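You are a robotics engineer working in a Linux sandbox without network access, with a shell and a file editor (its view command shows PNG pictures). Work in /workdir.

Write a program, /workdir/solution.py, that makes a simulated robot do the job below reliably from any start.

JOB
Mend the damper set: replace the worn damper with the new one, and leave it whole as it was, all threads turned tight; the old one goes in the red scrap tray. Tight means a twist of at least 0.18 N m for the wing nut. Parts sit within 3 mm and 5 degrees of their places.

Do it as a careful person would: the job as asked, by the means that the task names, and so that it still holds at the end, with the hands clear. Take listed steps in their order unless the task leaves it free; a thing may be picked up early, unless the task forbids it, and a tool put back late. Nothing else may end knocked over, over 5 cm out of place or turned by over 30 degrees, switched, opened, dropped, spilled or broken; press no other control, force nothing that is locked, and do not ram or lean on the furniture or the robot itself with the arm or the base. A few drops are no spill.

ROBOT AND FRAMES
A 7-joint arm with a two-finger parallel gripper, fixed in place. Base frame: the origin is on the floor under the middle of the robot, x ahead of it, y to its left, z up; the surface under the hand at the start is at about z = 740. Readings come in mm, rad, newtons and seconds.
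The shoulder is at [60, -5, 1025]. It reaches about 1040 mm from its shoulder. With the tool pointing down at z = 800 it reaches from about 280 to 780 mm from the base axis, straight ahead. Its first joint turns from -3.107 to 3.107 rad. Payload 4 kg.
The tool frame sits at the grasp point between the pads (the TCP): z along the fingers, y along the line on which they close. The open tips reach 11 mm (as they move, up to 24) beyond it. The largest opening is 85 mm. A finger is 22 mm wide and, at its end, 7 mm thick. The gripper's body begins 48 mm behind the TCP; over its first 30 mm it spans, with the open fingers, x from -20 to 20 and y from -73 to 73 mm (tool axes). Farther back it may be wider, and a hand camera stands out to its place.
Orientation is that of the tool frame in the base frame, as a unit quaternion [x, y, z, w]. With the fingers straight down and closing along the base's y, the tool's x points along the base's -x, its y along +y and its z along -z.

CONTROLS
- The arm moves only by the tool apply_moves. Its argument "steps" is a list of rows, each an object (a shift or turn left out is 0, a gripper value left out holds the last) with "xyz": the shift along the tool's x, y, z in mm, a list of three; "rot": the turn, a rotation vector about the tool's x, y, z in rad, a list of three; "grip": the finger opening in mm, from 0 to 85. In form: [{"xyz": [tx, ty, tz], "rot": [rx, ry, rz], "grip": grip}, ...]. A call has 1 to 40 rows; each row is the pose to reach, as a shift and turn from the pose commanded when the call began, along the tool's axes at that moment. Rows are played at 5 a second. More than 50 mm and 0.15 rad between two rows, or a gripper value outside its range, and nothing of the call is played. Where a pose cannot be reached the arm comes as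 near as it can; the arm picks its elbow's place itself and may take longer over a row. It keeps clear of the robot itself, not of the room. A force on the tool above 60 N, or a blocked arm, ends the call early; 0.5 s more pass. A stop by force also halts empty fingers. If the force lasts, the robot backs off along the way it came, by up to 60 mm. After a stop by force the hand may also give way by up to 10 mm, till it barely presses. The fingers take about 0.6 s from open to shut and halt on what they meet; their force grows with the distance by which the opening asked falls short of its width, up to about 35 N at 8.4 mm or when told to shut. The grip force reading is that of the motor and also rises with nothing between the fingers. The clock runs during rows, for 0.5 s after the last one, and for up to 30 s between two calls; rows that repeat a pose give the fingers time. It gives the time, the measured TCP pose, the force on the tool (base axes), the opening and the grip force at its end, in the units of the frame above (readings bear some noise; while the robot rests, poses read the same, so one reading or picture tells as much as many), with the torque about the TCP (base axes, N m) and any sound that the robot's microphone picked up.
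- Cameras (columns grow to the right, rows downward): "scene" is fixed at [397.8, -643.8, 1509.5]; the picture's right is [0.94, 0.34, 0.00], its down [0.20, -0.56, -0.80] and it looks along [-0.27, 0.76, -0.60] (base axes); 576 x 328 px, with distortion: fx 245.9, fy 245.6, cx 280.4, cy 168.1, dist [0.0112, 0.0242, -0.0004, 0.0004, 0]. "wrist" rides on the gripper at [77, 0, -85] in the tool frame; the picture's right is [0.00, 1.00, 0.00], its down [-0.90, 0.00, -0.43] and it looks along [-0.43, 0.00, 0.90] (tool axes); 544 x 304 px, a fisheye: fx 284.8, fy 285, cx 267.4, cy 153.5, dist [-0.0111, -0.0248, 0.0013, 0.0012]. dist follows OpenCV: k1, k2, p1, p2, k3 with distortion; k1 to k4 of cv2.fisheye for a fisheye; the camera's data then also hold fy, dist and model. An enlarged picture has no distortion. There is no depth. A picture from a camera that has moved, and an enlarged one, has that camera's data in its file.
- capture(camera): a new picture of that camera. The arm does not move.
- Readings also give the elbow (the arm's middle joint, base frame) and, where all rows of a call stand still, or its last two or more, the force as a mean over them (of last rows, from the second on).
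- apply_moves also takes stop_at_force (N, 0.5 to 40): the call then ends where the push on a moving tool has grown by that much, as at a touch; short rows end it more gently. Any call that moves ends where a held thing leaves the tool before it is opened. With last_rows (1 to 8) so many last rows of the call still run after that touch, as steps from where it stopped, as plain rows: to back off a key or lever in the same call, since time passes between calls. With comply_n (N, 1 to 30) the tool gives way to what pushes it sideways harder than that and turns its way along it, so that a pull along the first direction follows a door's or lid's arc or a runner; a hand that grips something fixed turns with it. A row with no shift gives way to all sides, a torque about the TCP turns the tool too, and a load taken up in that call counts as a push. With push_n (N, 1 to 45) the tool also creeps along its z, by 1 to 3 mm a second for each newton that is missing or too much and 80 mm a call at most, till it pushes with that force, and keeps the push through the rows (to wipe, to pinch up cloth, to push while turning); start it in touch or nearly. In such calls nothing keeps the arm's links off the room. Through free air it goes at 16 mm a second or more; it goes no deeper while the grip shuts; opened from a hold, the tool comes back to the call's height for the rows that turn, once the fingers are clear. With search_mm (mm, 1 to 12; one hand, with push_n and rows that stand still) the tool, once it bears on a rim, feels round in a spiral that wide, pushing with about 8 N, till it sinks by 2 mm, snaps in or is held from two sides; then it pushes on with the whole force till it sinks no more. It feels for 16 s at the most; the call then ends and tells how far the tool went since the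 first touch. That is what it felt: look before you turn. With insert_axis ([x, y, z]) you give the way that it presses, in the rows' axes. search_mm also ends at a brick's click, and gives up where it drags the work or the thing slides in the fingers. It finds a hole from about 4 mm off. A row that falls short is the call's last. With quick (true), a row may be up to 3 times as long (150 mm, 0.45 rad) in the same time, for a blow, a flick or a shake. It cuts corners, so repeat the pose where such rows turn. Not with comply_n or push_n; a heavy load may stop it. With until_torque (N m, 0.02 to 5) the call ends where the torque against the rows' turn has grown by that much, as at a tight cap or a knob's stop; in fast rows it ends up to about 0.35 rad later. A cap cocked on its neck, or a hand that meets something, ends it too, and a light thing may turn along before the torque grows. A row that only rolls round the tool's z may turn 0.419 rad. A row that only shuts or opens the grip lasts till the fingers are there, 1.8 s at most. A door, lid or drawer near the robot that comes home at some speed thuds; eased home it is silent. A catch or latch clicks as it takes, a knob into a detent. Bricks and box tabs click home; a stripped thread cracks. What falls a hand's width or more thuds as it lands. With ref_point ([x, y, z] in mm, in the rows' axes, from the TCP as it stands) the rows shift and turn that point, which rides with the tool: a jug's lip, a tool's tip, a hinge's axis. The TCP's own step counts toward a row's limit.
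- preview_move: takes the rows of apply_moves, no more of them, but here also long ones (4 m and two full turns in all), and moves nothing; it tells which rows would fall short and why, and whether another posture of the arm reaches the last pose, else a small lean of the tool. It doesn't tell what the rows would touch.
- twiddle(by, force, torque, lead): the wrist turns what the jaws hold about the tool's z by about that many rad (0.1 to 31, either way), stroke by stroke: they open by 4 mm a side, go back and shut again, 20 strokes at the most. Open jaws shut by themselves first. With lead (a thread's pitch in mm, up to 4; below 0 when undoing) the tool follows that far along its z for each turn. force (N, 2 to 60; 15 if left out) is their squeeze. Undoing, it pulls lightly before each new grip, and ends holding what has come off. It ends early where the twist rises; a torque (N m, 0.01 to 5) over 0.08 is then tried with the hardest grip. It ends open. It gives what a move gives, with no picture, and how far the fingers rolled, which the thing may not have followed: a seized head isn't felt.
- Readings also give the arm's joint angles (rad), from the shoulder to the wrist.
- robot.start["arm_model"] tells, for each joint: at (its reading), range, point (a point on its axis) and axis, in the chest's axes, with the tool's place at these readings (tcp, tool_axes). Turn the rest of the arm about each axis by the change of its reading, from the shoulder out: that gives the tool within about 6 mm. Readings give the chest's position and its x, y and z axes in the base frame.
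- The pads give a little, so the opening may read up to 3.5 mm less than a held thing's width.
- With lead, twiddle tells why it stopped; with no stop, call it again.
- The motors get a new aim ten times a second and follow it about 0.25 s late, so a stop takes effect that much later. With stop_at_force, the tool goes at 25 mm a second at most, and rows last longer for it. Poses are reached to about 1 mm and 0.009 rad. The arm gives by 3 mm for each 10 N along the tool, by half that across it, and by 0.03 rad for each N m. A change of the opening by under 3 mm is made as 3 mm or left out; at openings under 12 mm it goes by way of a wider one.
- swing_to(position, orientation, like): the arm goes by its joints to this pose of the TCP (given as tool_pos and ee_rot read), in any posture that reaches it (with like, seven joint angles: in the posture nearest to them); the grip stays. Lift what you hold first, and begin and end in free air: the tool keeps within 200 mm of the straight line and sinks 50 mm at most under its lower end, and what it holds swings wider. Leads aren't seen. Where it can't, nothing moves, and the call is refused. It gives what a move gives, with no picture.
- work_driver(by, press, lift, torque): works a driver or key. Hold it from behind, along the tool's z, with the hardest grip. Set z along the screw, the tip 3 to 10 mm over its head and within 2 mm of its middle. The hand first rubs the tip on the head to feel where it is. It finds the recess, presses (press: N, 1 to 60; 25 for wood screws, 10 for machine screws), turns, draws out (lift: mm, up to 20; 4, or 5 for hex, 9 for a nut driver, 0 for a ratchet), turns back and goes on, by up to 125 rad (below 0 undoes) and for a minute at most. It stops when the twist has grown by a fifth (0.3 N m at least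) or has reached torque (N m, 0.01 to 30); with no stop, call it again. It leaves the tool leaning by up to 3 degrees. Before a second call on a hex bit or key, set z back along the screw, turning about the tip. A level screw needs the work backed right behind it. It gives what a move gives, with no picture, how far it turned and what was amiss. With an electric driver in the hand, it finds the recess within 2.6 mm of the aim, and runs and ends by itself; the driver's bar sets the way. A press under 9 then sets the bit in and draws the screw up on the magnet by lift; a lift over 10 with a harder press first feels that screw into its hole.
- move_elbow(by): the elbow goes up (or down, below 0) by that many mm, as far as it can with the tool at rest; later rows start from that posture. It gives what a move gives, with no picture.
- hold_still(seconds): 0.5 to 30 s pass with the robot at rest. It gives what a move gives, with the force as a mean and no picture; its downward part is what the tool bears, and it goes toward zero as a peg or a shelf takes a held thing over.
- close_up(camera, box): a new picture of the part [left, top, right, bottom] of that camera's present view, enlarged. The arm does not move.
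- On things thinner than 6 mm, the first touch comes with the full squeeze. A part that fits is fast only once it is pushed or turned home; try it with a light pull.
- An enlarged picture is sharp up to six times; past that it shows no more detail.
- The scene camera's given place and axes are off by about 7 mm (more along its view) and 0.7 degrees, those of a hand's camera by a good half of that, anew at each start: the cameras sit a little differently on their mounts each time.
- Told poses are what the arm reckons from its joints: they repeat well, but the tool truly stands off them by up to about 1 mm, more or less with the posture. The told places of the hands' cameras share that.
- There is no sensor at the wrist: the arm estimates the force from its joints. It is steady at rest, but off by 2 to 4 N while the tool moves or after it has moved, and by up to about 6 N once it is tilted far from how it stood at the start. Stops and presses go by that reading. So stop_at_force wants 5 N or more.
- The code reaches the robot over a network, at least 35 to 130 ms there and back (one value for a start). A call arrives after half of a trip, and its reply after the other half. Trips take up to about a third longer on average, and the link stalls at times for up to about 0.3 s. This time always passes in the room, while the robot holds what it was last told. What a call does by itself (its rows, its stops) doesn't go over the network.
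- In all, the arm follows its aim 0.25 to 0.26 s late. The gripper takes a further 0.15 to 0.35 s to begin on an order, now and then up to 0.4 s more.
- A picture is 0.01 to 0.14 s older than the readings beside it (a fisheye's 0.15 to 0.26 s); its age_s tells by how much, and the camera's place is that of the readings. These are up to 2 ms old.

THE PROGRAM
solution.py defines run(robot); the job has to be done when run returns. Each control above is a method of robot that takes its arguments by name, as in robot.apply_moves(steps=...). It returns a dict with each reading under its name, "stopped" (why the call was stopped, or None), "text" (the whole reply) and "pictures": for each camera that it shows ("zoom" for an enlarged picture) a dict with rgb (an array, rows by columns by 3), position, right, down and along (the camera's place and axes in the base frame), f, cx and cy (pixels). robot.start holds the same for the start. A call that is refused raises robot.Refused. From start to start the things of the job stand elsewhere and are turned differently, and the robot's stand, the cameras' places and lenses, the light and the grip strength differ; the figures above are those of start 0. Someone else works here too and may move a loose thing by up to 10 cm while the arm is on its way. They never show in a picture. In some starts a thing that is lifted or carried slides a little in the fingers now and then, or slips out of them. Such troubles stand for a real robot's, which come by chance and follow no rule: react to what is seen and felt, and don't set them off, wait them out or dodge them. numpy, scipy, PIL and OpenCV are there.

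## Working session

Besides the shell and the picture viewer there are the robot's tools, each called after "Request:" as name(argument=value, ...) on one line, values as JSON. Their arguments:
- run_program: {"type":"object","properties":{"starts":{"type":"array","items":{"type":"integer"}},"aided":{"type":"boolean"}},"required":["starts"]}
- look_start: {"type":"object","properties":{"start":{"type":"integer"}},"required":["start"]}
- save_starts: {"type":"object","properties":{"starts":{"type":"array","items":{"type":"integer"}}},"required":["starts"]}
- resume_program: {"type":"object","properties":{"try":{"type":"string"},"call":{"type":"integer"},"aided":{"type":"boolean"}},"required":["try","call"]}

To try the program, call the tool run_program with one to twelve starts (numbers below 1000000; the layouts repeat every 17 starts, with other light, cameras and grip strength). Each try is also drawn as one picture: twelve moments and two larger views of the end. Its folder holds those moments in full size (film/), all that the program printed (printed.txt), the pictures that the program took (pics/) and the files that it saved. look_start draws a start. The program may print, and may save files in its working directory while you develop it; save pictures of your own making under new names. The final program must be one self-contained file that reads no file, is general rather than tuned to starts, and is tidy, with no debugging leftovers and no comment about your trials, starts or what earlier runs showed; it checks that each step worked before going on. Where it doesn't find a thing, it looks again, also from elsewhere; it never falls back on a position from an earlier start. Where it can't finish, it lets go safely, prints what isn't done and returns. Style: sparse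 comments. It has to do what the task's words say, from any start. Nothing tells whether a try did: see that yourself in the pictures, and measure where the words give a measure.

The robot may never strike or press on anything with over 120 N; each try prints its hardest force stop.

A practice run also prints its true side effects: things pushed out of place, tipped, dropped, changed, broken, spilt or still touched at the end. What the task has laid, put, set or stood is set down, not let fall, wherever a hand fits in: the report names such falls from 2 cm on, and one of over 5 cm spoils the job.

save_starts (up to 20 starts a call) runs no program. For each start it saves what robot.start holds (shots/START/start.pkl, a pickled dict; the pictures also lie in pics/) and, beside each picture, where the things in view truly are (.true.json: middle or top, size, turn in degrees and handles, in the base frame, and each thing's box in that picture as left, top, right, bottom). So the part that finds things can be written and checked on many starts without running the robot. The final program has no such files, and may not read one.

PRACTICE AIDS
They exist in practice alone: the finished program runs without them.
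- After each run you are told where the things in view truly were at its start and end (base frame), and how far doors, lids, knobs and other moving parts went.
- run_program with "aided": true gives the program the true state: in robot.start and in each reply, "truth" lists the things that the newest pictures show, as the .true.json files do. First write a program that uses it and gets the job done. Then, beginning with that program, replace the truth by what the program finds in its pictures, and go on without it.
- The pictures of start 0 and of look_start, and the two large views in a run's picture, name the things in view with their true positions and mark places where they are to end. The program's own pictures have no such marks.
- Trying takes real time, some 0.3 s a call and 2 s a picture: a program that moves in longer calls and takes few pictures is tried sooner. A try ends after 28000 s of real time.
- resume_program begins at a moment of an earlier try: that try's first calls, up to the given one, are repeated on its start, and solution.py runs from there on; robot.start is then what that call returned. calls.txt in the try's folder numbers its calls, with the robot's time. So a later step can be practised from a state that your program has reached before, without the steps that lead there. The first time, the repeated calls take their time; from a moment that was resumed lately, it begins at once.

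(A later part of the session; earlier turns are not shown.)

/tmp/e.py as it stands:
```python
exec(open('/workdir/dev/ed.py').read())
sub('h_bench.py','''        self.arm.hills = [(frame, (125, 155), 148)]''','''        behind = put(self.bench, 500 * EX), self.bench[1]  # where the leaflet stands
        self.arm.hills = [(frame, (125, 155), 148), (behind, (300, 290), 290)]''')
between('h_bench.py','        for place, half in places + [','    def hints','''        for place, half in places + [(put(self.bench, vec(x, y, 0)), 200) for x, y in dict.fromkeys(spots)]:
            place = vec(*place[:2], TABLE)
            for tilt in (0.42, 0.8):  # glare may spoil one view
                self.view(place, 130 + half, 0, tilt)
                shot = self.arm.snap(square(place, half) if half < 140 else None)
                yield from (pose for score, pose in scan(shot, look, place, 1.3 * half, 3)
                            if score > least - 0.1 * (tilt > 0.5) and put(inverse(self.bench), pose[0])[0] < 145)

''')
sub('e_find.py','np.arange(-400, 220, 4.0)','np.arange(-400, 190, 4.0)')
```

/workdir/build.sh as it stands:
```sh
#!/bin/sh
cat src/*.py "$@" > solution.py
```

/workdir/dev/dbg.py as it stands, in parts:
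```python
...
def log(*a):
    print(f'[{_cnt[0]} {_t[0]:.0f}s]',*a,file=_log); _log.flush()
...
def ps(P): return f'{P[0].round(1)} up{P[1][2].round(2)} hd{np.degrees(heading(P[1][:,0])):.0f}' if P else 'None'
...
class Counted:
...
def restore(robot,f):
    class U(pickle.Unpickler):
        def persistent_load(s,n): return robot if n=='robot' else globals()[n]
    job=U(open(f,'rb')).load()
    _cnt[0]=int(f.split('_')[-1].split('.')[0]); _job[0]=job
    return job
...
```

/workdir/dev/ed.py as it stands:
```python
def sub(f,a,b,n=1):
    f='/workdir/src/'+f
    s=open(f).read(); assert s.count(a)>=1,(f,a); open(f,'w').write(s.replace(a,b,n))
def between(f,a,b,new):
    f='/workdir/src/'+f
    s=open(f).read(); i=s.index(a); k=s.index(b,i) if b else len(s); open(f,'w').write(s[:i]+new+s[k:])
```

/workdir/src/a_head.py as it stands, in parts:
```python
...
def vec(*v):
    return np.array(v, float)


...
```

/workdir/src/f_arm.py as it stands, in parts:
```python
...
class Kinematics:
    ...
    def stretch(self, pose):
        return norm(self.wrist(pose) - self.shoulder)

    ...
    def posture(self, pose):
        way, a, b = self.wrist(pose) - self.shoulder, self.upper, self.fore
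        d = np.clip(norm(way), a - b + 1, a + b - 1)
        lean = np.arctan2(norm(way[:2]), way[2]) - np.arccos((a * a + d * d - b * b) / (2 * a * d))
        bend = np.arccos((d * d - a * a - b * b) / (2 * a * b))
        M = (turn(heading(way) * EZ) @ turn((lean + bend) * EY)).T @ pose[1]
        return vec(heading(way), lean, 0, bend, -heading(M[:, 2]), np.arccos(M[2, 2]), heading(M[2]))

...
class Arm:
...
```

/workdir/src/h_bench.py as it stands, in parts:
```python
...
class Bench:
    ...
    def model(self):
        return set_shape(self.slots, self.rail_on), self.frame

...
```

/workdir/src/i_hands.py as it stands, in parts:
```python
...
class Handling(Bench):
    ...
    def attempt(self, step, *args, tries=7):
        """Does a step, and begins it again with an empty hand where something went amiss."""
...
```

```bash
cd /workdir; cat src/j_job.py; cat dev/dbg.py
```

```text
# ---------------------------------------------------------------- wing nuts

TIGHT = 0.45  # N m; well over the twist asked for, since the reading is rough


class NutWork(Handling):
    def stud(self, i, height=STUD_TOP):
        return chain(self.frame, (vec(0, (2 * i - 1) * STUD_Y, height), np.eye(3)))

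    def see_nut(self, i):
        """The pose of the nut on a stud, or None where there is none."""
        seat = self.stud(i, RAIL_TOP)
        shots = self.look_round(seat[0] + 8 * EZ, 24, 170)
        guesses = [(seat[0] + lift * EZ, turn(yaw * EZ)) for lift, yaw in lattice([0, 4], np.arange(12) * PI / 12)]
        pose, score = best_fit(shots, NUT, guesses, (1, 1, 2.5, 0.01, 0.01, 0.15), 3)
        return pose if score > 0.45 else None

    def reach_nut(self, nut, seat, twist):
        """Brings the open fingers round a nut on its stud, with the hand as near to that twist as may be."""
        self.note(nut, seat)
        nut.astray = True
        grasps = [nut_grasp(seat, flip) for flip in (0, PI)]
        self.reach_for(nut, min(grasps, key=lambda grasp: abs(self.arm.model.twist(grasp) - twist)), nut.opening)

    def is_threaded(self):
        """Tries the nut in the fingers with a light pull."""
        arm, before = self.arm, self.arm.pose[0][2]
        home = arm.aim
        arm.line(raised(home, before - home[0][2] + 3), 1.5)
        fast = arm.pose[0][2] - before < 1.5
        if fast:
            arm.line(home)
        return fast

    def beside(self, i):
        """A place next to a stud, so that a nut need not be carried over the strings."""
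        stud = put(inverse(self.bench), self.stud(i)[0])
        place = put(self.bench, vec(-50, 1.5 * stud[1], STUD_TOP + NUT_GRIP + 10))
        return place, pointing(heading(place - self.arm.model.shoulder) + PI / 2)

    def unscrew(self, nut):
        """Turns a nut up in half turns till it comes away; the fingers are open round it."""
        arm = self.arm
        for _ in range(24):
            width = self.close_on(nut, nut.width)
            angle = PI / 2 - arm.model.twist(arm.aim)
            arm.spin(angle, THREAD_PITCH * angle / (2 * PI))
            if not self.is_threaded():
                nut.pose = chain(arm.pose, (NUT_GRIP * EZ, pointing(0)))
                return self.hold(nut, width)
            arm.grip(nut.opening)
            arm.spin(-PI)
        raise Trouble("a wing nut does not come off")

    def nut_off(self, i):
        nut, seat = self.nuts[i], self.see_nut(i)
        nut.near = put(inverse(self.bench), self.beside(i)[0]) * EY - 190 * EX
        if seat:
            nut.pose = seat
            nut.spot = self.free_spot(nut)
            self.reach_nut(nut, seat, -1.0)
            self.unscrew(nut)
            self.arm.rise(12)
            self.arm.go(self.beside(i))
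            self.put_down(nut)
        elif not nut.pose:
            raise Trouble("a wing nut cannot be made out")
        elif nut.astray:
            with suppress(Trouble):  # it may be easier to get at once the rail has been moved
                self.attempt(self.park, nut, tries=3)

    def start_nut(self, i):
        """Sets the held nut on its stud and gives it its first half turn."""
        arm, nut, stud = self.arm, self.nuts[i], self.stud(i)
        R = pointing(arm.model.bearing(stud) + PI / 2)
        aside = stud[0] + NUT_GRIP * EZ - 20 * R[:, 0], R
        arm.go(arm.lifted(aside, aside[0][2] + 10))
        shot = arm.snap(np.vstack([put(arm.pose, arm.load), square(stud[0], 10)]))
        if not self.look_in_hand(nut, shot) or norm(nut.grip[1][:2, 2]) > 0.07 or norm(nut.grip[0][:2]) > 1.5:
            raise Trouble("a wing nut has shifted in the fingers")
        stud, score = fit([shot], STUD, stud, (1.5, 1.5, 0.2, 0.003, 0.003, 0.003), (3, 2, 1, 0.6, 0.4),
                          [(NUT, chain(arm.pose, nut.grip))])
        if score < 0.35:
            raise Trouble("a stud cannot be made out")
        goal = stud[0] - R @ nut.grip[0], R
        arm.line(raised(goal, 4), 5.0)
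        arm.settle(raised(goal, 4), 0.2)
        arm.lower(raised(goal, -3), 1.0)
        arm.aim = vec(*goal[0][:2], arm.pose[0][2] - 0.5), R
        arm.spin(-PI, -THREAD_PITCH / 2, 0.3, until_torque=TIGHT)
        if not self.is_threaded():
            arm.rise(12)
            raise Trouble("a wing nut does not catch its thread")
        self.let_go(nut, nut.opening)
        arm.rise(1.5)

    def screw_down(self, nut):
        """Turns a started nut down in half turns till it is tight; the fingers are open round it."""
        arm = self.arm
        for _ in range(20):
            if arm.model.twist(arm.aim) < -0.8:
                arm.spin(PI)
            self.close_on(nut, nut.width)
            angle = -PI / 2 - arm.model.twist(arm.aim)
            arm.spin(angle, THREAD_PITCH * angle / (2 * PI), 0.3, until_torque=TIGHT)
            seated = arm.stopped
            if seated:
                arm.spin(-0.16, step=0.08)
            twist = arm.torque[2]
            arm.grip(nut.opening)
            if seated and twist - arm.torque[2] > TIGHT:
                return
        raise Trouble("a wing nut does not come tight")

    def nut_on(self, i):
        arm, nut = self.arm, self.nuts[i]
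        seat = nut.astray and self.see_nut(i)
        if seat:
            self.reach_nut(nut, seat, 1.0)
        else:
            self.fetch(nut)
            arm.go(self.beside(i))
            self.start_nut(i)
        self.screw_down(nut)
        arm.rise(20)
        seat = self.see_nut(i)
        if not seat or seat[0][2] > self.stud(i, RAIL_TOP)[0][2] + 2:
            raise Trouble("a wing nut is not down on the rail")
        self.note(nut, seat)


# ---------------------------------------------------------------- the job

class Job(NutWork):
    def prepare(self):
        self.find_set()
        self.slot = self.worn_slot(self.calibrate())
        self.before = self.survey()
        self.draw_plan(self.before)
        self.rail.side = 1 if (self.frame[0] - self.arm.model.shoulder) @ self.frame[1][:, 1] > 0 else -1

    def worn_slot(self, shots):
        """The worn damper's head is paler and redder than the others."""
        looks = []
        for slot in SLOTS:
            seen = []
            for shot in shots:
                points = put(slot, lattice([-18, -14, 14, 18], [-3, 0, 3], [10]))
                points = put(self.frame, points[~self.model[0].hides(put(inverse(self.frame), shot.eye), points, -0.5)])
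                seen += list(lookup(shot.logs, shot.project(points[shot.sees(points)])) @ [2, 0, 1])
            looks.append(np.median(seen))
        if np.diff(np.sort(looks))[-1] < 0.3:
            raise Trouble("no damper looks worn")
        return int(np.argmax(looks))

    def ready_damper(self):
        """Lays the new damper ready before the set is opened, and keeps the room that the hand will need."""
        hand = put(self.lay_ready(self.new), hand_points(round(self.new.opening)))
        self.reserved = hand[hand[:, 2] < TABLE + 90]

    def rail_seated(self):
        seat = raised(self.frame, RAIL_SEAT)
        shots = self.inspect(self.rail, seat)
        pose, score = best_fit(shots, RAIL, [seat], (1.5, 1.5, 2, 0.02, 0.03, 0.02), 4)
        pose = self.rail.orient(pose, shots)
        return score > 0.5 and norm(put(pose, RAIL.corners) - put(seat, RAIL.corners)).max() < 3

    def rail_off(self):
        rail = self.rail
        if self.rail_on or rail.astray and self.rail_seated():
            rail.pose = raised(self.frame, RAIL_SEAT)
            rail.spot = self.free_spot(rail)
            self.take(rail, rail.ready_grasps()[0])
            self.rail_on = False
            self.arm.rise(32, 4.0)
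            self.put_down(rail)
        elif rail.astray:
            self.park(rail)

    def see_in_slot(self):
        """The pose of the damper in the worn one's slot, or None where only wood and strings show there."""
        seat = chain(self.frame, SLOTS[self.slot])
        shots = self.look_round(seat[0] + 5 * EZ, 50, 170)
        pose, score = best_fit(shots, DAMPER, [raised(seat, z) for z in range(0, 31, 6)], (2, 2, 4, 0.05, 0.05, 0.05), 4,
                               [self.model])
        head = put(pose, lattice(np.arange(-24, 25, 4), [-3, 0, 3], [6]))
        return pose if score > 0.5 and np.mean([shot.colour("gold", head) for shot in shots]) < 0.17 else None

    def clear_of_strings(self, tool):
        tips = put(chain(inverse(self.frame), tool), hand_points(54))
        return raised(tool, max(0, STRING_TOP + 1 - tips[:, 2].min()))

    def draw_out(self, part, pose):
        self.note(part, pose)
        part.astray = True
        self.take(part, self.clear_of_strings(end_grasp(pose, -0.6, depth=5)))
        self.arm.rise(74, 5.0)

    def in_tray(self, pose):
        return (abs(put(chain(inverse(self.tray), pose), DAMPER.corners)) < [64, 74, 60]).all()

    def worn_out(self):
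        worn = self.worn
        self.slots = tuple(i for i in self.slots if i != self.slot)
        shot, pose = self.find_tray(), self.see_in_slot()
        if pose:
            self.draw_out(worn, pose)
        elif not worn.pose:
            raise Trouble("the worn damper cannot be made out")
        else:
            shots = self.find(worn)
            try:
                self.pick_up(worn, shots)
            except Trouble:
                if self.holding or not self.in_tray(worn.pose):
                    raise
        if self.holding:
            self.lay(worn, self.tray[0] + TRAY_FLOOR * EZ, [shot])
        if self.find_tray().colour("red", put(worn.pose, DAMPER.body[:100])).mean() > 0.6 or not self.in_tray(worn.pose):
            worn.astray = True
            self.find(worn)
            if not self.in_tray(worn.pose):
                raise Trouble("the worn damper is not in the tray")

    def aim_at(self, part, seat, height, points):
        """Brings the held part over its seat in the set, by a picture that shows both. Returns the seat."""
        arm = self.arm
        shot = arm.snap(put(self.frame, points))
        if not self.look_in_hand(part, shot):
            raise Trouble(f"the {part.name} cannot be made out in the fingers")
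        frame, score = fit([shot], *self.model, (1.5, 1.5, 0.5, 0.002, 0.002, 0.008), (2.5, 1.5, 1, 0.7, 0.5),
                           [(part.shape, chain(arm.pose, part.grip))])
        if score < 0.3:
            raise Trouble("the set is not where it was")
        seat = chain(frame, seat)
        goal = chain(raised(seat, height), inverse(part.grip))
        arm.line(arm.lifted(goal, arm.aim[0][2]), 5.0)
        arm.line(goal, 5.0)
        arm.settle(goal)
        return seat

    def insert(self):
        """Feeds the held damper's wire into its bushing and lets go."""
        arm, new, slot = self.arm, self.new, SLOTS[self.slot]
        self.look_in_hand(new)
        arm.go(chain(raised(chain(self.frame, slot), 76), inverse(new.grip)))
        for x, y in ((0, 0), (0, 0), (0, 2.5), (0, -2.5), (2, 0), (-2, 0)):
            seat = self.aim_at(new, (slot[0] + [x, y, 0], slot[1]), 36, put(slot, lattice([-40, 40], [-14, 0], [-30, 88])))
            if arm.lower(self.clear_of_strings(chain(seat, inverse(new.grip))), 1.5) < 10:
                self.let_go(new, new.opening)
                return arm.rise(40)
            arm.rise(45)
        raise Trouble("the new damper's wire does not find its bushing")

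    def seated(self, pose):
        p, R = chain(inverse(chain(self.frame, SLOTS[self.slot])), pose)
        return norm(p) < 2.5 and norm(rotvec(R)) < 0.075

    def new_in(self):
        new = self.new
        pose = new.astray and self.see_in_slot()
        if not (pose and self.seated(pose)):
            if pose:
                self.draw_out(new, pose)
            else:
                self.fetch(new)
            self.reserved = self.reserved[:0]
            self.insert()
            pose = self.see_in_slot()
            if not (pose and self.seated(pose)):
                raise Trouble("the new damper does not sit in its place")
        new.pose, self.slots = None, tuple(range(len(SLOTS)))

    def rail_back(self):
        arm, rail, seat = self.arm, self.rail, (RAIL_SEAT * EZ, np.eye(3))
        if not (rail.astray and self.rail_seated()):
            self.fetch(rail)
            self.look_in_hand(rail)
            arm.go(chain(raised(chain(self.frame, seat), 30), inverse(rail.grip)))
            for _ in range(2):
                place = self.aim_at(rail, seat, 22, lattice([-70, 70], [-125, 125], [100]))
            if arm.lower(chain(raised(place, -2), inverse(rail.grip)), 1.5) > 4:
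                raise Trouble("the rail does not go over its studs")
            self.let_go(rail, rail.opening)
            arm.rise(35)
            if not self.rail_seated():
                raise Trouble("the rail does not sit in its place")
        rail.pose, self.rail_on = None, True


def run(robot):
    job = Job(robot)
    steps = [("finding the damper set", job.prepare), ("laying the new damper ready", job.ready_damper),
             ("taking off the first wing nut", job.nut_off, 0), ("taking off the second wing nut", job.nut_off, 1),
             ("taking off the rail", job.rail_off), ("putting the worn damper in the tray", job.worn_out),
             ("putting in the new damper", job.new_in), ("putting back the rail", job.rail_back),
             ("tightening the first wing nut", job.nut_on, 0), ("tightening the second wing nut", job.nut_on, 1)]
    for done, (_, step, *args) in enumerate(steps):
        try:
            job.attempt(step, *args)
        except Trouble as trouble:
            print(f"Stopped, since {trouble}. Not done: {', '.join(name for name, *_ in steps[done:])}.")
            break
    else:
        print("The damper set is mended.")
    job.withdraw()


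import pickle, json, time, os, sys, traceback, io
np.set_printoptions(suppress=True,precision=2,linewidth=200)
_n=[0]; _log=open('log.txt','w'); _t=[0]; _cnt=[0]; LIMIT=[2600]; _last_truth=[None]; _job=[None]; HOOKS=[]
def log(*a):
    print(f'[{_cnt[0]} {_t[0]:.0f}s]',*a,file=_log); _log.flush()
def caller(k=2,n=3):
    f=sys._getframe(k); names=[]
    while f and len(names)<n:
        if not f.f_code.co_name.startswith(('<','_')): names.append(f.f_code.co_name)
        f=f.f_back
    return '<'.join(names)
_CACHED=('tone','logs','paint','green','lit')
def keep(shot,name):
    _n[0]+=1
    d=dict(shot.__dict__); [d.pop(k,None) for k in _CACHED]; d['mount']=shot.mount.copy(); shot.no=_n[0]
    pickle.dump(d,open(f'{_n[0]:03d}_{name}.pkl','wb'))
    return shot
def state(arm,tag):
    log(tag,'p',arm.pose[0],'err',arm.pose[0]-arm.aim[0],np.degrees(rotvec(arm.pose[1]@arm.aim[1].T)),'F',arm.force,'T',arm.torque,'g',arm.opening,'q',arm.joints,(arm.stopped or '')[:150])
def ps(P): return f'{P[0].round(1)} up{P[1][2].round(2)} hd{np.degrees(heading(P[1][:,0])):.0f}' if P else 'None'
_fits=[]
def _wrap(obj,name,after):
    get=(lambda: obj[name]) if isinstance(obj,dict) else (lambda: getattr(obj,name))
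    f=get()
    def _w(*a,**k):
        r=f(*a,**k); after(r,*a,**k); return r
    _w.__name__=name
    obj.__setitem__(name,_w) if isinstance(obj,dict) else setattr(obj,name,_w)
def _shape_name(s): return next((k for k in('DAMPER','NUT','RAIL','STUD','TRAY') if globals()[k] is s),'SET')
def _fit(r,shots,shape,pose,*a,**k):
    c=caller(2)
    if c.startswith('best_fit'): return
    _fitlog(r,shots,shape,c,pose)
def _fitlog(r,shots,shape,c,pose=None):
    log('  fit',c,_shape_name(shape),[getattr(s,'no',0) for s in shots],round(float(r[1]),2),ps(r[0]),*(('d',(r[0][0]-pose[0]).round(1),np.degrees(rotvec(r[0][1]@pose[1].T)).round(1)) if pose else ()))
    _fits.append((_cnt[0],c,_shape_name(shape),[(getattr(s,'no',0),s.tool) for s in shots],r)); pickle.dump(_fits,open('fits.pickle','wb'))
_wrap(globals(),'fit',_fit)
_wrap(globals(),'best_fit',lambda r,shots,shape,*a,**k:_fitlog(r,shots,shape,'best:'+caller(2)))
_wrap(globals(),'scan',lambda r,shot,*a,**k:log('  scan',caller(2),getattr(shot,'no',0),[(round(float(s),2),p[0][:2].round()) for s,p in r]))
_wrap(globals(),'likely_poses',lambda r,shape,sense,c,*a,**k:log('  likely',c.round(),round(float(r[1]),2),ps(r[0][0])))
_wrap(Arm,'snap',lambda r,*a,**k:keep(r,caller(2).split('<')[0]))
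_wrap(Arm,'lower',lambda r,arm,*a,**k:state(arm,f'lower {caller(2)} left {r:.1f}'))
_wrap(Arm,'swing',lambda r,arm,*a,**k:state(arm,f'SWING {caller(2)}'))
_wrap(Arm,'spin',lambda r,arm,*a,**k:state(arm,f'spin {a[0]:.2f} {r:.2f}'))
_wrap(Arm,'grip',lambda r,arm,*a,**k:a[0]==0 and state(arm,'shut'))
_wrap(Arm,'go',lambda r,arm,*a,**k:(abs(arm.joints[2])>.7 or norm(arm.pose[0]-arm.aim[0])>1.5) and state(arm,'go '+caller(2)))
_wrap(Bench,'free_spot',lambda r,b,part,*a,**k:log('spot',part.name,r.round(),put(inverse(b.bench),r).round()))
_wrap(Bench,'looks_bare',lambda r,b,part,spot:r or log('NOT BARE',spot.round()))
_wrap(Handling,'let_go',lambda r,b,part,*a,**k:log('let go',part.name,ps(part.pose)))
_wrap(Handling,'find',lambda r,b,part:(log('found',part.name,ps(part.pose)),truth_log(b,'',(part.name,'damper '+part.name))))
_wrap(Handling,'locate',lambda r,b,part:log('LOCATED',part.name,ps(r and r[0])))
_wrap(Handling,'way_to_lay',lambda r,b,part,*a:log('way',part.name,ps(r),'tool z',chain(r,inverse(part.grip))[1][:,2].round(2)))
_wrap(Handling,'hold',lambda r,b,part,w:log('hold',caller(2),part.name,w,'tool z',b.arm.pose[1][:,2].round(2)))
_wrap(Job,'rail_seated',lambda r,b:log('rail seated',r))
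_wrap(Job,'seated',lambda r,b,pose:log('seated',r,*(x.round(3) for x in (lambda q:(q[0],rotvec(q[1])))(chain(inverse(chain(b.frame,SLOTS[b.slot])),pose)))))
_read=Arm.read
def _r(self,reply):
    _read(self,reply); _t[0]=reply['t']
    if reply.get('sound') or 'ound' in reply.get('text','') and 'round' not in reply.get('text',''): log('SOUND',reply.get('sound'),reply['text'][-300:])
    if reply['stopped'] and 'push on the tool' not in reply['stopped']: log('STOP',caller(2),reply['stopped'][:200])
Arm.read=_r
_ti=Trouble.__init__
def _tinit(self,*a): _ti(self,*a); log('TROUBLE',caller(2,4),*a)
Trouble.__init__=_tinit
class Counted:
    def __init__(s,r): s.__dict__['r']=r
    def __getattr__(s,k):
        v=getattr(s.r,k)
        if k in('start','Refused'): return v
        def f(**kw):
            if _cnt[0]>LIMIT[0]: raise RuntimeError('too many calls')
            for h in HOOKS: h(k,kw)
            try: r=v(**kw)
            except s.r.Refused as e:
                log('REFUSED',k,str(e)[:160]); raise
            _cnt[0]+=1
            if r.get('truth') and r.get('pictures'): _last_truth[0]=r['truth']
            return r
        return f
class _P(pickle.Pickler):
    def persistent_id(s,o):
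        if isinstance(o,type) and globals().get(o.__name__) is o and o.__module__==Shape.__module__: return o.__name__
        if isinstance(o,Shape) and _shape_name(o)!='SET': return _shape_name(o)
        if isinstance(o,Counted): return 'robot'
Shot.__getstate__=lambda s:{k:v for k,v in s.__dict__.items() if k not in _CACHED or caller(1,1)!='save'}
def save(job,tag):
    _P(open(f'state_{tag}_{_cnt[0]}.pickle','wb')).dump(job); log('SAVED',tag)
def restore(robot,f):
    class U(pickle.Unpickler):
        def persistent_load(s,n): return robot if n=='robot' else globals()[n]
    job=U(open(f,'rb')).load()
    _cnt[0]=int(f.split('_')[-1].split('.')[0]); _job[0]=job
    return job
def truth_log(job,tag,names):
    for t in _last_truth[0] or []:
        if t['name'] in names: log('  TRUE',tag,t['name'],t.get('centre'),t.get('yaw'),t.get('tilt'))
_wrap(Job,'see_in_slot',lambda r,j:truth_log(j,'slot',('new damper','worn damper')))
_wrap(Arm,'grip',lambda r,arm,*a,**k:caller(2).startswith('screw_down') and log('  opened',arm.torque[2]))
_att=Handling.attempt
STEP=[None]
def _attempt(self,step,*a,**k):
    _job[0]=self; top=not k
    if top: STEP[0]=step.__name__+''.join(map(str,a))
    log('STEP',step.__name__,[getattr(x,'name',x) for x in a]); r=_att(self,step,*a,**k)
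    if top: save(self,STEP[0])
    return r
Handling.attempt=_attempt
_run=run
def run(robot): _run(Counted(robot))
_wrap(Shot,'colour',lambda r,s,name,p:caller(2).startswith(('worn_out','see_in_slot')) and log('  colour',name,round(float(r.mean()),2)))
```

```bash
cd /workdir; sed -n 1,200p runs/033_start30/log.txt | grep -n '' | sed -n 1,75p | cut -c1-330
```

```text
1:[0 0s] STEP prepare []
2:[2 1s]   scan hints<find_set<prepare 0 [(0.79, array([553., 397.]))]
3:[2 1s]   scan hints<find_set<prepare 0 [(0.49, array([160., 466.])), (0.48, array([172., 628.])), (0.48, array([694., 172.]))]
4:[7 14s] REFUSED swing_to it found no way there; nothing moved
5:[7 14s] TROUBLE swing<go<view<view the arm finds no way
6:[7 14s] TROUBLE attempt<run<run the arm finds no way
7:[9 15s]   scan hints<find_set<prepare 0 [(0.79, array([553., 397.]))]
8:[9 15s]   scan hints<find_set<prepare 0 [(0.49, array([160., 466.])), (0.48, array([172., 628.])), (0.48, array([694., 172.]))]
9:[13 23s]   scan spot_set<find_set<prepare 3 [(0.47, array([164., 488.]))]
10:[15 24s]   fit spot_set<find_set<prepare SET [4] 0.09 [162.9 486.3 738.4] up[0. 0. 1.] hd86 d [-1.1 -1.7 -1.6] [0.1 0.1 2.1]
11:[15 24s]   fit spot_set<find_set<prepare SET [4] 0.08 [162.8 485.8 738.7] up[0. 0. 1.] hd86 d [-0.  -0.5  0.4] [0.  0.  0.1]
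12:[15 24s]   fit spot_set<find_set<prepare SET [4] 0.06 [163.2 486.7 738.7] up[0. 0. 1.] hd-94 d [0.4 0.4 0.4] [0.  0.  0.2]
13:[19 31s]   scan spot_set<find_set<prepare 5 [(0.93, array([686., 164.]))]
14:[21 33s]   fit spot_set<find_set<prepare SET [6] 0.61 [685.  162.5 736.6] up[ 0. -0.  1.] hd0 d [-1.  -1.5 -3.4] [-0.3 -0.2  0. ]
15:[21 33s]   fit spot_set<find_set<prepare SET [6] 0.71 [685.1 162.7 736.5] up[ 0.01 -0.01  1.  ] hd0 d [ 0.   0.1 -0.1] [-0.1 -0.1 -0. ]
16:[21 33s]   fit spot_set<find_set<prepare SET [6] 0.45 [685.  162.3 736. ] up[-0. -0.  1.] hd-180 d [-0.  -0.2 -0.5] [-0.1 -0.4  0. ]
17:[38 56s]   fit best:place_camera<calibrate<prepare SET [7] 0.57 [685.  164.4 738.7] up[ 0.01 -0.01  1.  ] hd0
18:[38 56s]   fit best:place_camera<calibrate<prepare SET [8] 0.65 [683.4 153.7 738.4] up[-0.   -0.01  1.  ] hd-0
19:[38 56s]   fit best:place_camera<calibrate<prepare SET [9] 0.48 [681.8 157.1 737. ] up[-0.01 -0.    1.  ] hd0
20:[38 56s]   fit best:place_camera<calibrate<prepare SET [10] 0.35 [676.5 161.2 737.3] up[0.   0.03 1.  ] hd0
21:[38 56s]   fit best:place_camera<calibrate<prepare SET [11] 0.57 [676.2 165.1 737.8] up[0. 0. 1.] hd0
22:[38 56s]   fit calibrate<prepare<attempt SET [7, 8, 9, 10, 11] 0.7 [679.5 159.5 740.9] up[-0. -0.  1.] hd0 d [-0.1 -0.2  0.3] [-0.1 -0.   0. ]
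23:[38 56s]   fit best:place_camera<calibrate<prepare SET [7] 0.55 [679.4 159.5 741.1] up[-0.  0.  1.] hd0
24:[38 56s]   fit best:place_camera<calibrate<prepare SET [8] 0.68 [679.6 159.4 740.6] up[ 0. -0.  1.] hd0
25:[38 56s]   fit best:place_camera<calibrate<prepare SET [9] 0.52 [679.2 159.3 740.5] up[-0.  0.  1.] hd0
26:[38 56s]   fit best:place_camera<calibrate<prepare SET [10] 0.46 [679.6 159.9 741.8] up[-0. -0.  1.] hd0
27:[38 56s]   fit best:place_camera<calibrate<prepare SET [11] 0.58 [679.5 159.5 741.2] up[-0.   -0.01  1.  ] hd0
28:[38 56s]   fit calibrate<prepare<attempt SET [7, 8, 9, 10, 11] 0.68 [679.5 159.4 740.9] up[-0. -0.  1.] hd0 d [ 0.  -0.1  0.3] [ 0.  -0.  -0.1]
29:[65 97s] SAVED prepare
30:[65 97s] STEP ready_damper []
31:[68 102s]   scan search<spy_felts<find 20 [(0.94, array([585.,  -4.])), (0.53, array([ 776., -278.])), (0.46, array([567., -35.]))]
32:[76 117s]   scan spy_felts<find<lay_ready 21 [(0.93, array([587.,  -4.]))]
33:[76 117s]   scan spy_felts<find<lay_ready 22 [(0.75, array([585.,  -5.]))]
34:[76 117s]   fit best:spy_felts<find<lay_ready DAMPER [21, 22] 0.75 [597.1 -10.9 755.9] up[ 0.    1.   -0.02] hd60
35:[79 122s] found new damper [597.1 -10.9 755.9] up[ 0.    1.   -0.02] hd60
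36:[79 122s]   TRUE  new damper [578.0, 1.0, 751.0] 150.0 91
37:[82 128s] spot new damper [ 470. -171.  740.] [-210. -330.    0.]
38:[88 138s]   fit reach_for<take<pick_up DAMPER [25] 0.97 [598.1 -11.5 756. ] up[ 0.    1.   -0.02] hd60 d [ 1.  -0.6  0.1] [0. 0. 0.]
39:[90 141s] lower reach_for<take<pick_up left 0.0 p [604.9 -16.1 767.6] err [-0.69 -0.19 -0.3 ] [-0.13 -0.44 -0.03] F [2.3 1.9 0. ] T [-0.14  0.31  0.51] g 65.9 q [-0.23  1.37 -0.32  0.53  0.05  1.82  2.68] 
40:[93 144s] shut p [605.7 -16.3 767.6] err [ 0.11 -0.39 -0.3 ] [ 0.13 -0.02  0.05] F [ 2.6 -0.2  0.2] T [0.   0.35 0.13] g 54.1 q [-0.22  1.38 -0.32  0.51  0.04  1.85  2.68] 
41:[94 145s] hold take<pick_up<lay_ready new damper 54.1 tool z [-0.51  0.3  -0.81]
42:[97 148s]   fit look_in_hand<lay<put_down DAMPER [26] 0.97 [ 0.5 -0.3 14.5] up[ 0.01 -0.81 -0.58] hd90 d [ 0.1 -0.6 -0.2] [ 0.6 -0.2  0.1]
43:[97 148s] way new damper [ 470.2 -193.6  754.6] up[0. 1. 0.] hd0 tool z [ 0.01  0.58 -0.81]
44:[98 150s] TROUBLE go<lay<put_down<lay_ready the way up is barred
45:[98 150s] TROUBLE attempt<run<run the way up is barred
46:[99 152s] TROUBLE go<view<view<looks_bare the way up is barred
47:[99 152s] TROUBLE attempt<run<run the way up is barred
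48:[104 162s] spot new damper [ 470. -171.  740.] [-210. -330.    0.]
49:[106 163s]   fit look_in_hand<lay<put_down DAMPER [28] 0.98 [ 0.6 -0.2 14.3] up[ 0.01 -0.82 -0.58] hd90 d [ 0.1  0.1 -0.2] [0.1 0.1 0.1]
50:[106 163s] way new damper [ 460.7 -180.6  754.6] up[0. 1. 0.] hd-45 tool z [ 0.42  0.4  -0.82]
51:[110 168s]   fit look_in_hand<lay<put_down DAMPER [29] 0.99 [ 0.6 -0.3 14.2] up[ 0.01 -0.81 -0.58] hd90 d [ 0.1 -0.1 -0. ] [ 0.  -0.3 -0. ]
52:[112 173s] STOP play<line<lower stopped in row 17: the force on the tool changed by as much as was asked; the commanded pose now lies on the row's line, as far along as the tool got
53:[114 175s] lower lay<put_down<free_hand left 7.9 p [ 454.4 -187.5  767.7] err [-0.1  0.   0. ] [0. 0. 0.] F [0.6 0.1 2.7] T [-0.11  0.29  0.15] g 54.1 q [-1.18  0.87 -0.44  1.98 -0.67  0.48  2.28] 
54:[116 177s] let go new damper [ 460.5 -181.2  756.5] up[-0.  1. -0.] hd-45
55:[123 185s]   scan search<spy_felts<find 30 [(0.97, array([ 473., -178.])), (0.48, array([ 497., -200.])), (0.45, array([ 455., -149.]))]
56:[130 199s]   scan spy_felts<find<lay_ready 31 [(0.95, array([ 473., -179.]))]
57:[130 199s]   scan spy_felts<find<lay_ready 32 [(0.99, array([ 474., -176.]))]
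58:[130 199s]   fit best:spy_felts<find<lay_ready DAMPER [31, 32] 0.83 [ 465.4 -185.   755.8] up[-0.33  0.94  0.01] hd-45
59:[133 206s] found new damper [ 465.4 -185.   755.8] up[-0.33  0.94  0.01] hd-45
60:[133 206s]   TRUE  new damper [481.0, -168.0, 750.0] 137.0 89
61:[138 213s]   fit reach_for<take<pick_up DAMPER [34] 0.93 [ 465.6 -185.2  755.6] up[-0.33  0.94  0.02] hd-45 d [ 0.2 -0.2 -0.2] [-0.2  0.1  0.4]
62:[140 216s] lower reach_for<take<pick_up left 0.0 p [ 469.4 -185.6  772. ] err [-0.24  0.47 -1.3 ] [ 0.02  0.27 -0.08] F [ 2.2 -1.6 -0.3] T [0.53 0.3  0.1 ] g 66.4 q [-0.54  0.97 -0.29  1.38  0.29  1.24  0.99] 
63:[143 219s] shut p [ 469.6 -186.8  772.9] err [-0.04 -0.73 -0.4 ] [0.01 0.19 0.39] F [ 2.  -0.7 -0.3] T [0.14 0.24 0.27] g 54.1 q [-0.54  0.96 -0.29  1.38  0.3   1.24  1.  ] 
64:[144 220s] hold take<pick_up<lay_ready new damper 54.1 tool z [-0.38  0.08 -0.92]
65:[147 222s]   fit look_in_hand<lay<put_down DAMPER [35] 0.5 [ 2.4  1.5 17.2] up[ 0.02 -0.98  0.18] hd91 d [ 0.3 -0.5 -0.4] [ 1.1 -0.6  0.2]
66:[147 222s]   fit best:look_in_hand<lay<put_down DAMPER [35] 0.97 [ 2.  -0.3 18.7] up[ 0.01 -0.98  0.21] hd90
67:[147 222s] way new damper [ 463.4 -178.   752.6] up[ 0.    0.76 -0.65] hd-45 tool z [ 0.34  0.34 -0.88]
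68:[152 230s]   fit look_in_hand<lay<put_down DAMPER [36] 0.9 [ 2.  -0.4 18.5] up[ 0.01 -0.98  0.21] hd90 d [ 0.  -0.  -0.2] [0.1 0.1 0. ]
69:[154 235s] STOP play<line<lower stopped in row 20: the force on the tool changed by as much as was asked; the commanded pose now lies on the row's line, as far along as the tool got
70:[156 237s] lower lay<put_down<lay_ready left 6.7 p [ 455.7 -186.7  768.5] err [0.  0.1 0. ] [0. 0. 0.] F [2.6 0.7 1. ] T [-0.12  0.34  0.26] g 54.1 q [-1.01  0.8  -0.32  1.98 -0.65  0.48  2.17] 
71:[158 239s] let go new damper [ 463.1 -178.9  753.3] up[-0.    0.76 -0.65] hd-45
72:[165 246s]   scan search<spy_felts<find 37 [(0.99, array([ 468., -173.])), (0.47, array([ 442., -148.])), (0.47, array([ 493., -200.]))]
73:[172 260s]   scan spy_felts<find<lay_ready 38 [(0.99, array([ 468., -178.]))]
74:[172 260s]   scan spy_felts<find<lay_ready 39 [(0.99, array([ 468., -172.]))]
75:[172 260s]   fit best:spy_felts<find<lay_ready DAMPER [38, 39] 0.77 [ 463.3 -179.2  753.2] up[-0.    0.74 -0.67] hd-44
```

```bash
cd /workdir; grep -n 'REFUSED\|TROUBLE\|SWING\|found\|spot\|STOP' runs/033_start23/log.txt | head -40 | cut -c1-330; sed -n 1,12p runs/033_start30/calls.txt | cut -c1-250
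```

```text
4:[5 8s]   scan spot_set<find_set<prepare 2 [(0.92, array([ 302., -586.]))]
5:[7 9s]   fit spot_set<find_set<prepare SET [3] 0.51 [ 305.8 -583.8  738.5] up[-0.  0.  1.] hd89 d [ 3.8  2.2 -1.5] [-0.2  0.   1.4]
6:[7 9s]   fit spot_set<find_set<prepare SET [3] 0.38 [ 305.5 -583.9  737.6] up[-0. -0.  1.] hd89 d [-0.3 -0.1 -1. ] [ 0.  -0.2  0. ]
7:[7 9s]   fit spot_set<find_set<prepare SET [3] 0.53 [ 305.8 -583.7  737.8] up[ 0. -0.  1.] hd-91 d [ 0.   0.1 -0.7] [-0.3  0.1 -0. ]
26:[62 102s] found new damper [  67.2 -564.2  756.1] up[-0.    1.   -0.01] hd-155
28:[65 108s] spot new damper [ 400. -310.  740.] [-270.   90.    0.]
29:[69 115s] REFUSED swing_to it found no way there; nothing moved
30:[69 115s] TROUBLE swing<go<reach_for<take the arm finds no way
31:[69 115s] TROUBLE attempt<run<run the arm finds no way
37:[86 141s] found new damper [  67.1 -564.3  756. ] up[-0.    1.   -0.01] hd-155
39:[90 148s] spot new damper [ 400. -310.  740.] [-270.   90.    0.]
40:[94 155s] REFUSED swing_to it found no way there; nothing moved
41:[94 155s] TROUBLE swing<go<reach_for<take the arm finds no way
42:[94 155s] TROUBLE attempt<run<run the arm finds no way
47:[110 182s] found new damper [  67.2 -564.2  756. ] up[ 0.    1.   -0.01] hd-155
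49:[114 190s] spot new damper [ 400. -310.  740.] [-270.   90.    0.]
57:[137 226s] STOP play<line<lower stopped in row 20: the force on the tool changed by as much as was asked; the commanded pose now lies on the row's line, as far along as the tool got
64:[158 262s] found new damper [ 391.6 -317.2  753.2] up[-0.    0.74 -0.67] hd-45
73:[179 296s] STOP play<line<lower stopped in row 21: the force on the tool changed by as much as was asked; the commanded pose now lies on the row's line, as far along as the tool got
76:[196 323s] SWING go<view<view p [ 402.  -277.1 1014.4] err [-0.64  0.4  -0.13] [-0.02  0.06 -0.07] F [ 0.6  1.  -1.7] T [-0.18  0.17 -0.03] g 85.1 q [-0.4   0.22  0.02  1.81  0.46  0.99 -1.38] 
81:[209 345s] found new damper [ 396.9 -312.5  746.9] up[-0. -1. -0.] hd-45
86:[218 364s] spot wing nut [ 160. -430.  740.] [-150. -150.    0.]
129:[321 529s] STOP play<line<lower stopped in row 19: the force on the tool changed by as much as was asked; the commanded pose now lies on the row's line, as far along as the tool got
135:[340 558s] spot wing nut [ 490. -400.  740.] [-180.  180.    0.]
174:[438 724s] STOP play<line<lower stopped in row 21: the force on the tool changed by as much as was asked; the commanded pose now lies on the row's line, as far along as the tool got
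179:[451 742s] spot rail [ -80. -400.  740.] [-180. -390.    0.]
187:[474 777s] STOP play<line<lower stopped in row 19: the force on the tool changed by as much as was asked; the commanded pose now lies on the row's line, as far along as the tool got
218:[546 892s] found new damper [ 396.9 -312.4  747.1] up[-0.   -1.   -0.01] hd-45
238:[593 960s] found rail [ -79.7 -400.2  740.5] up[-0.  0.  1.] hd90
257:[647 1029s] found wing nut [ 160.1 -430.   741.3] up[-0.   -0.01  1.  ] hd-11
266:[675 1061s] STOP play<line<lower stopped in row 8: the force on the tool changed by as much as was asked; the commanded pose now lies on the row's line, as far along as the tool got
312:[736 1178s] STOP spin<screw_down<nut_on stopped in row 5: the torque grew by the amount asked; the commanded pose is now the measured one
320:[760 1214s] found wing nut [ 490.4 -398.8  740.9] up[-0.01 -0.    1.  ] hd41
329:[788 1248s] STOP play<line<lower stopped in row 6: the force on the tool changed by as much as was asked; the commanded pose now lies on the row's line, as far along as the tool got
375:[849 1375s] STOP spin<screw_down<nut_on stopped in row 4: the torque grew by the amount asked; the commanded pose is now the measured one
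1 1.0 s hold_still
2 1.2 s capture
3 6.2 s move_elbow
4 8.6 s apply_moves
5 9.3 s apply_moves
6 11.8 s swing_to
7 14.3 s swing_to
8 15.4 s hold_still
9 15.4 s capture
10 18.4 s move_elbow
11 21.4 s apply_moves
12 22.6 s hold_still
```

```bash
cd /workdir; ls runs/033_start30 | grep -v pkl; head -c 1500 runs/033_start30/printed.txt; sed -n 60,70p runs/033_start23/calls.txt; sed -n 94,106p runs/033_start30/calls.txt; grep -h 'SWING\|REFUSED' runs/03[0-3]_*/log.txt | cut -c1-200 | awk '{print}' | wc -l;  for d in runs/03[0-3]_*; do echo $d $(grep -c SWING $d/log.txt) $(grep -c REFUSED $d/log.txt) $(grep -c barred $d/log.txt); done
```

```text
calls.txt
film
film.png
fits.pickle
log.txt
pics
printed.txt
solution.py
state_new_in_616.pickle
state_nut_off0_347.pickle
state_nut_off1_472.pickle
state_nut_on0_774.pickle
state_nut_on1_882.pickle
state_prepare_65.pickle
state_rail_back_667.pickle
state_rail_off_507.pickle
state_ready_damper_225.pickle
state_worn_out_560.pickle
The damper set is mended.
60 100.5 s apply_moves
61 101.5 s hold_still
62 101.6 s capture
63 106.8 s apply_moves
64 107.9 s hold_still
65 108.0 s capture
66 109.5 s apply_moves
67 110.3 s apply_moves
68 112.8 s swing_to
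69 115.3 s swing_to
70 116.2 s apply_moves
94 145.4 s hold_still
95 146.5 s apply_moves
96 147.6 s hold_still
97 147.7 s close_up
98 149.5 s apply_moves
99 152.3 s apply_moves
100 154.9 s apply_moves
101 160.1 s apply_moves
102 160.9 s apply_moves
103 161.9 s hold_still
104 162.0 s capture
105 163.1 s hold_still
106 163.2 s close_up
42
runs/030_start17 7 0 0
runs/030_start19 1 0 0
runs/031_start21 3 0 0
runs/031_start23 1 9 0
runs/031_start26 1 0 0
runs/031_start27 5 0 0
runs/031_start31 1 0 0
runs/031_start33 1 0 0
runs/032_start21 0 0 0
runs/033_start18 1 0 0
runs/033_start20 1 0 0
runs/033_start22 1 0 0
runs/033_start23 1 2 0
runs/033_start24 1 0 0
runs/033_start25 1 0 0
runs/033_start28 1 0 0
runs/033_start29 1 0 0
runs/033_start30 1 1 4
runs/033_start32 1 0 0
```

```bash
cd /workdir; cat dev/e7.py; cat dev/lib.py; sed -n 26,60p runs/033_start23/log.txt | cut -c1-300
```

```text
def run(robot):
    r=Counted(robot)
    class R:
        def __getattr__(s,k): return start if k=='start' else getattr(r,k)
    start=dict(pickle.load(open('/workdir/shots/21/start.pkl','rb'))); start.update({k:v for k,v in robot.start.items() if k!='arm_model'}); start.setdefault('stopped',None)
    arm=Arm(R())
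    for k in range(16):
        arm.spin(-0.08,step=0.08); print(round(float(arm.torque[2]),2),arm.opening,end=' | ')
    arm.grip(44); print(arm.torque)
import pickle,sys,glob,json,time,os
for f in sorted(glob.glob('/workdir/src/*.py')): exec(compile(open(f).read(),f,'exec'))
np.set_printoptions(suppress=True,precision=2,linewidth=160)
def load(f,mount=None):
    d=pickle.load(open(f,'rb'))
    s=Shot.__new__(Shot); s.__dict__.update(d)
    if mount is not None: s.mount=mount
    s.name=f
    if 'table' not in d: s.table=s.table_colour() if s.lens else load(sorted(glob.glob(os.path.dirname(f)+'/*_ov.pkl'))[0]).table
    return s
def loads(pattern,mount=None): return [load(f,mount) for f in sorted(glob.glob(pattern))]
def overlay(shot,items,z=1):
    im=cv2.resize(shot.rgb[...,::-1],None,fx=z,fy=z,interpolation=cv2.INTER_CUBIC)
    for shape,pose in items:
        w,l,_=visible_edges(shot,shape,pose,[i for i in items if i[0] is not shape])
        for u in shot.project(put(pose,l)): cv2.circle(im,tuple((((u+.5)*z-.5)*16).round().astype(int)),12,(255,255,0),-1,cv2.LINE_AA,4)
    return im
def montage(ims,cols,out='/workdir/pics/a.png'):
    ims=[i if i.ndim==3 else cv2.cvtColor(i,cv2.COLOR_GRAY2BGR) for i in ims]
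    h=max(i.shape[0] for i in ims); w=max(i.shape[1] for i in ims); rows=(len(ims)+cols-1)//cols
    M=np.zeros((rows*h,cols*w,3),np.uint8)
    for k,im in enumerate(ims): M[k//cols*h:k//cols*h+im.shape[0],k%cols*w:k%cols*w+im.shape[1]]=im
    cv2.imwrite(out,M)
def bgr(s): return np.ascontiguousarray(s.rgb[...,::-1])
def truth(d):
    t=json.load(open(d+'/truth.json')); return (vec(*t['S'][:3]),turn(t['S'][3]*EZ)),t['T']
def start_truth(k):
    T={t['name']:t for f in glob.glob(f'/workdir/shots/{k}/pics/*.true.json') for t in json.load(open(f))['things']}
    return T
class FakeRobot:
    def __init__(s,k): s.start=pickle.load(open(f'/workdir/shots/{k}/start.pkl','rb')); s.start.setdefault('stopped',None)
def offline(k,f):
    robot=FakeRobot(k)
    class U(pickle.Unpickler):
        def persistent_load(s,n): return robot if n=='robot' else globals()[n]
    return U(open(f,'rb')).load()
def shot(run,n): return load(glob.glob(f'/workdir/runs/{run}/{n:03d}_*.pkl')[0])
def fit_of(run,n,name=None): return [f for f in fits('/workdir/runs/'+run) if n in [x[0] for x in f[3]] and name in (None,f[2])]
def fits(d): return pickle.load(open(d+'/fits.pickle','rb'))
[62 102s] found new damper [  67.2 -564.2  756.1] up[-0.    1.   -0.01] hd-155
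[62 102s]   TRUE  new damper [77.0, -585.0, 751.0] -65.0 91
[65 108s] spot new damper [ 400. -310.  740.] [-270.   90.    0.]
[69 115s] REFUSED swing_to it found no way there; nothing moved
[69 115s] TROUBLE swing<go<reach_for<take the arm finds no way
[69 115s] TROUBLE attempt<run<run the arm finds no way
[73 120s] go view<view<search p [  65.4 -535.3  891.3] err [-1.82 -0.63 -0.52] [-0.27 -0.32  0.09] F [0.4 2.2 0.5] T [-0.32  0.03  0.09] g 85.1 q [-1.59  0.47 -0.04  1.91  0.05  0.34 -0.05] 
[75 122s]   scan search<spy_felts<find 22 [(0.99, array([  72., -575.])), (0.48, array([ 105., -560.])), (0.47, array([  40., -593.]))]
[82 134s]   scan spy_felts<find<lay_ready 23 [(0.99, array([  73., -575.]))]
[82 134s]   scan spy_felts<find<lay_ready 24 [(0.98, array([  70., -575.]))]
[82 134s]   fit best:spy_felts<find<lay_ready DAMPER [23, 24] 0.68 [  67.1 -564.3  756. ] up[-0.    1.   -0.01] hd-155
[86 141s] found new damper [  67.1 -564.3  756. ] up[-0.    1.   -0.01] hd-155
[86 141s]   TRUE  new damper [77.0, -585.0, 751.0] -65.0 91
[90 148s] spot new damper [ 400. -310.  740.] [-270.   90.    0.]
[94 155s] REFUSED swing_to it found no way there; nothing moved
[94 155s] TROUBLE swing<go<reach_for<take the arm finds no way
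[94 155s] TROUBLE attempt<run<run the arm finds no way
[99 160s]   scan search<spy_felts<find 27 [(1.0, array([  72., -575.])), (0.48, array([ 105., -558.])), (0.47, array([  40., -593.]))]
[107 176s]   scan spy_felts<find<lay_ready 28 [(0.99, array([  73., -575.]))]
[107 176s]   scan spy_felts<find<lay_ready 29 [(0.99, array([  70., -575.]))]
[107 176s]   fit best:spy_felts<find<lay_ready DAMPER [28, 29] 0.66 [  67.2 -564.2  756. ] up[ 0.    1.   -0.01] hd-155
[110 182s] found new damper [  67.2 -564.2  756. ] up[ 0.    1.   -0.01] hd-155
[110 182s]   TRUE  new damper [77.0, -585.0, 751.0] -65.0 91
[114 190s] spot new damper [ 400. -310.  740.] [-270.   90.    0.]
[120 201s]   fit reach_for<take<pick_up DAMPER [32] 0.93 [  67.  -564.6  756.2] up[ 0.  1. -0.] hd-155 d [-0.2 -0.4  0.2] [0.4 0.3 0.1]
[122 204s] lower reach_for<take<pick_up left 0.0 p [  69.4 -570.8  768.4] err [-0.53  0.09 -0.63] [-0.02 -0.12 -0.21] F [-0.4  0.9  1.9] T [-0.14 -0.15  0.17] g 66.0 q [-1.43  1.31  0.18  0.57  0.    1.73  0.38] 
[125 207s] shut p [  70.5 -570.8  769. ] err [ 0.57  0.09 -0.03] [ 0.2   0.43 -0.17] F [0.3 1.1 0.7] T [-0.1   0.13  0.23] g 54.1 q [-1.42  1.31  0.18  0.56  0.    1.74  0.38] 
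[126 208s] hold take<pick_up<lay_ready new damper 54.1 tool z [-0.21  0.43 -0.88]
[129 210s]   fit look_in_hand<lay<put_down DAMPER [33] 0.91 [-0.2  0.1 14.5] up[ 0.01 -0.87  0.49] hd89 d [-0.1 -0.4 -0.2] [ 0.6  0.4 -0.3]
[129 210s] way new damper [ 392.8 -316.8  752.6] up[ 0.    0.76 -0.65] hd-45 tool z [ 0.15  0.13 -0.98]
[135 221s]   fit look_in_hand<lay<put_down DAMPER [34] 0.87 [-0.3  0.1 14.4] up[ 0.01 -0.87  0.49] hd89 d [-0.1  0.  -0.1] [-0.   0.  -0.1]
[137 226s] STOP play<line<lower stopped in row 20: the force on the tool changed by as much as was asked; the commanded pose now lies on the row's line, as far along as the tool got
[139 228s] lower lay<put_down<lay_ready left 6.5 p [ 389.9 -318.9  767.3] err [-0.2  0.   0. ] [0. 0. 0.] F [-0.2 -0.3  1.9] T [0.08 0.01 0.18] g 54.1 q [-1.15  0.79 -0.38  1.8   0.11  0.6   1.56] 
[141 231s] let go new damper [ 392.  -317.3  753.1] up[-0.    0.76 -0.65] hd-45
[149 244s]   scan search<spy_felts<find 35 [(0.99, array([ 396., -312.])), (0.48, array([ 370., -287.])), (0.47, array([ 423., -338.]))]
```

```bash
cd /workdir; cat > dev/e8.py <<'EOF'


_play=Arm.play
def _pl(self,poses,**o):
    a=self.aim
    r=_play(self,poses,**o)
    if not r and not o:
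        log('SHORT from',ps(a),'to',ps(poses[-1]),'at',ps(self.pose),'stretch',self.model.stretch(a),self.model.stretch(poses[-1]),self.model.stretch(self.pose),self.model.reach,'q',self.joints,self.model.posture(poses[-1]),_txt[0][:900])
    return r
Arm.play=_pl
_txt=['']
_r2=Arm.read
def _r3(self,reply): _txt[0]=reply.get('text',''); _r2(self,reply)
Arm.read=_r3
def _h(k,kw):
    if k=='swing_to':
        arm=_job[0].arm; P=(vec(*kw['position']),Rotation.from_quat(kw['orientation']).as_matrix())
        log('swing_to',arm.joints,'->',np.array(kw['like']),ps(P),arm.model.stretch(P))
HOOKS.append(_h)
def run(robot):
    r=Counted(robot)
    job=restore(r,STATE)
    LIMIT[0]=STOP
    job.attempt(job.ready_damper)
EOF
(cat dev/e8.py; echo "STATE='/workdir/runs/033_start30/state_prepare_65.pickle'; STOP=108") > /tmp/e.py; ./build.sh dev/dbg.py /tmp/e.py; ls runs/033_start23/state*
```

```text
runs/033_start23/state_new_in_586.pickle
runs/033_start23/state_nut_off0_327.pickle
runs/033_start23/state_nut_off1_444.pickle
runs/033_start23/state_nut_on0_749.pickle
runs/033_start23/state_nut_on1_860.pickle
runs/033_start23/state_prepare_48.pickle
runs/033_start23/state_rail_back_638.pickle
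runs/033_start23/state_rail_off_480.pickle
runs/033_start23/state_ready_damper_209.pickle
runs/033_start23/state_worn_out_531.pickle
```

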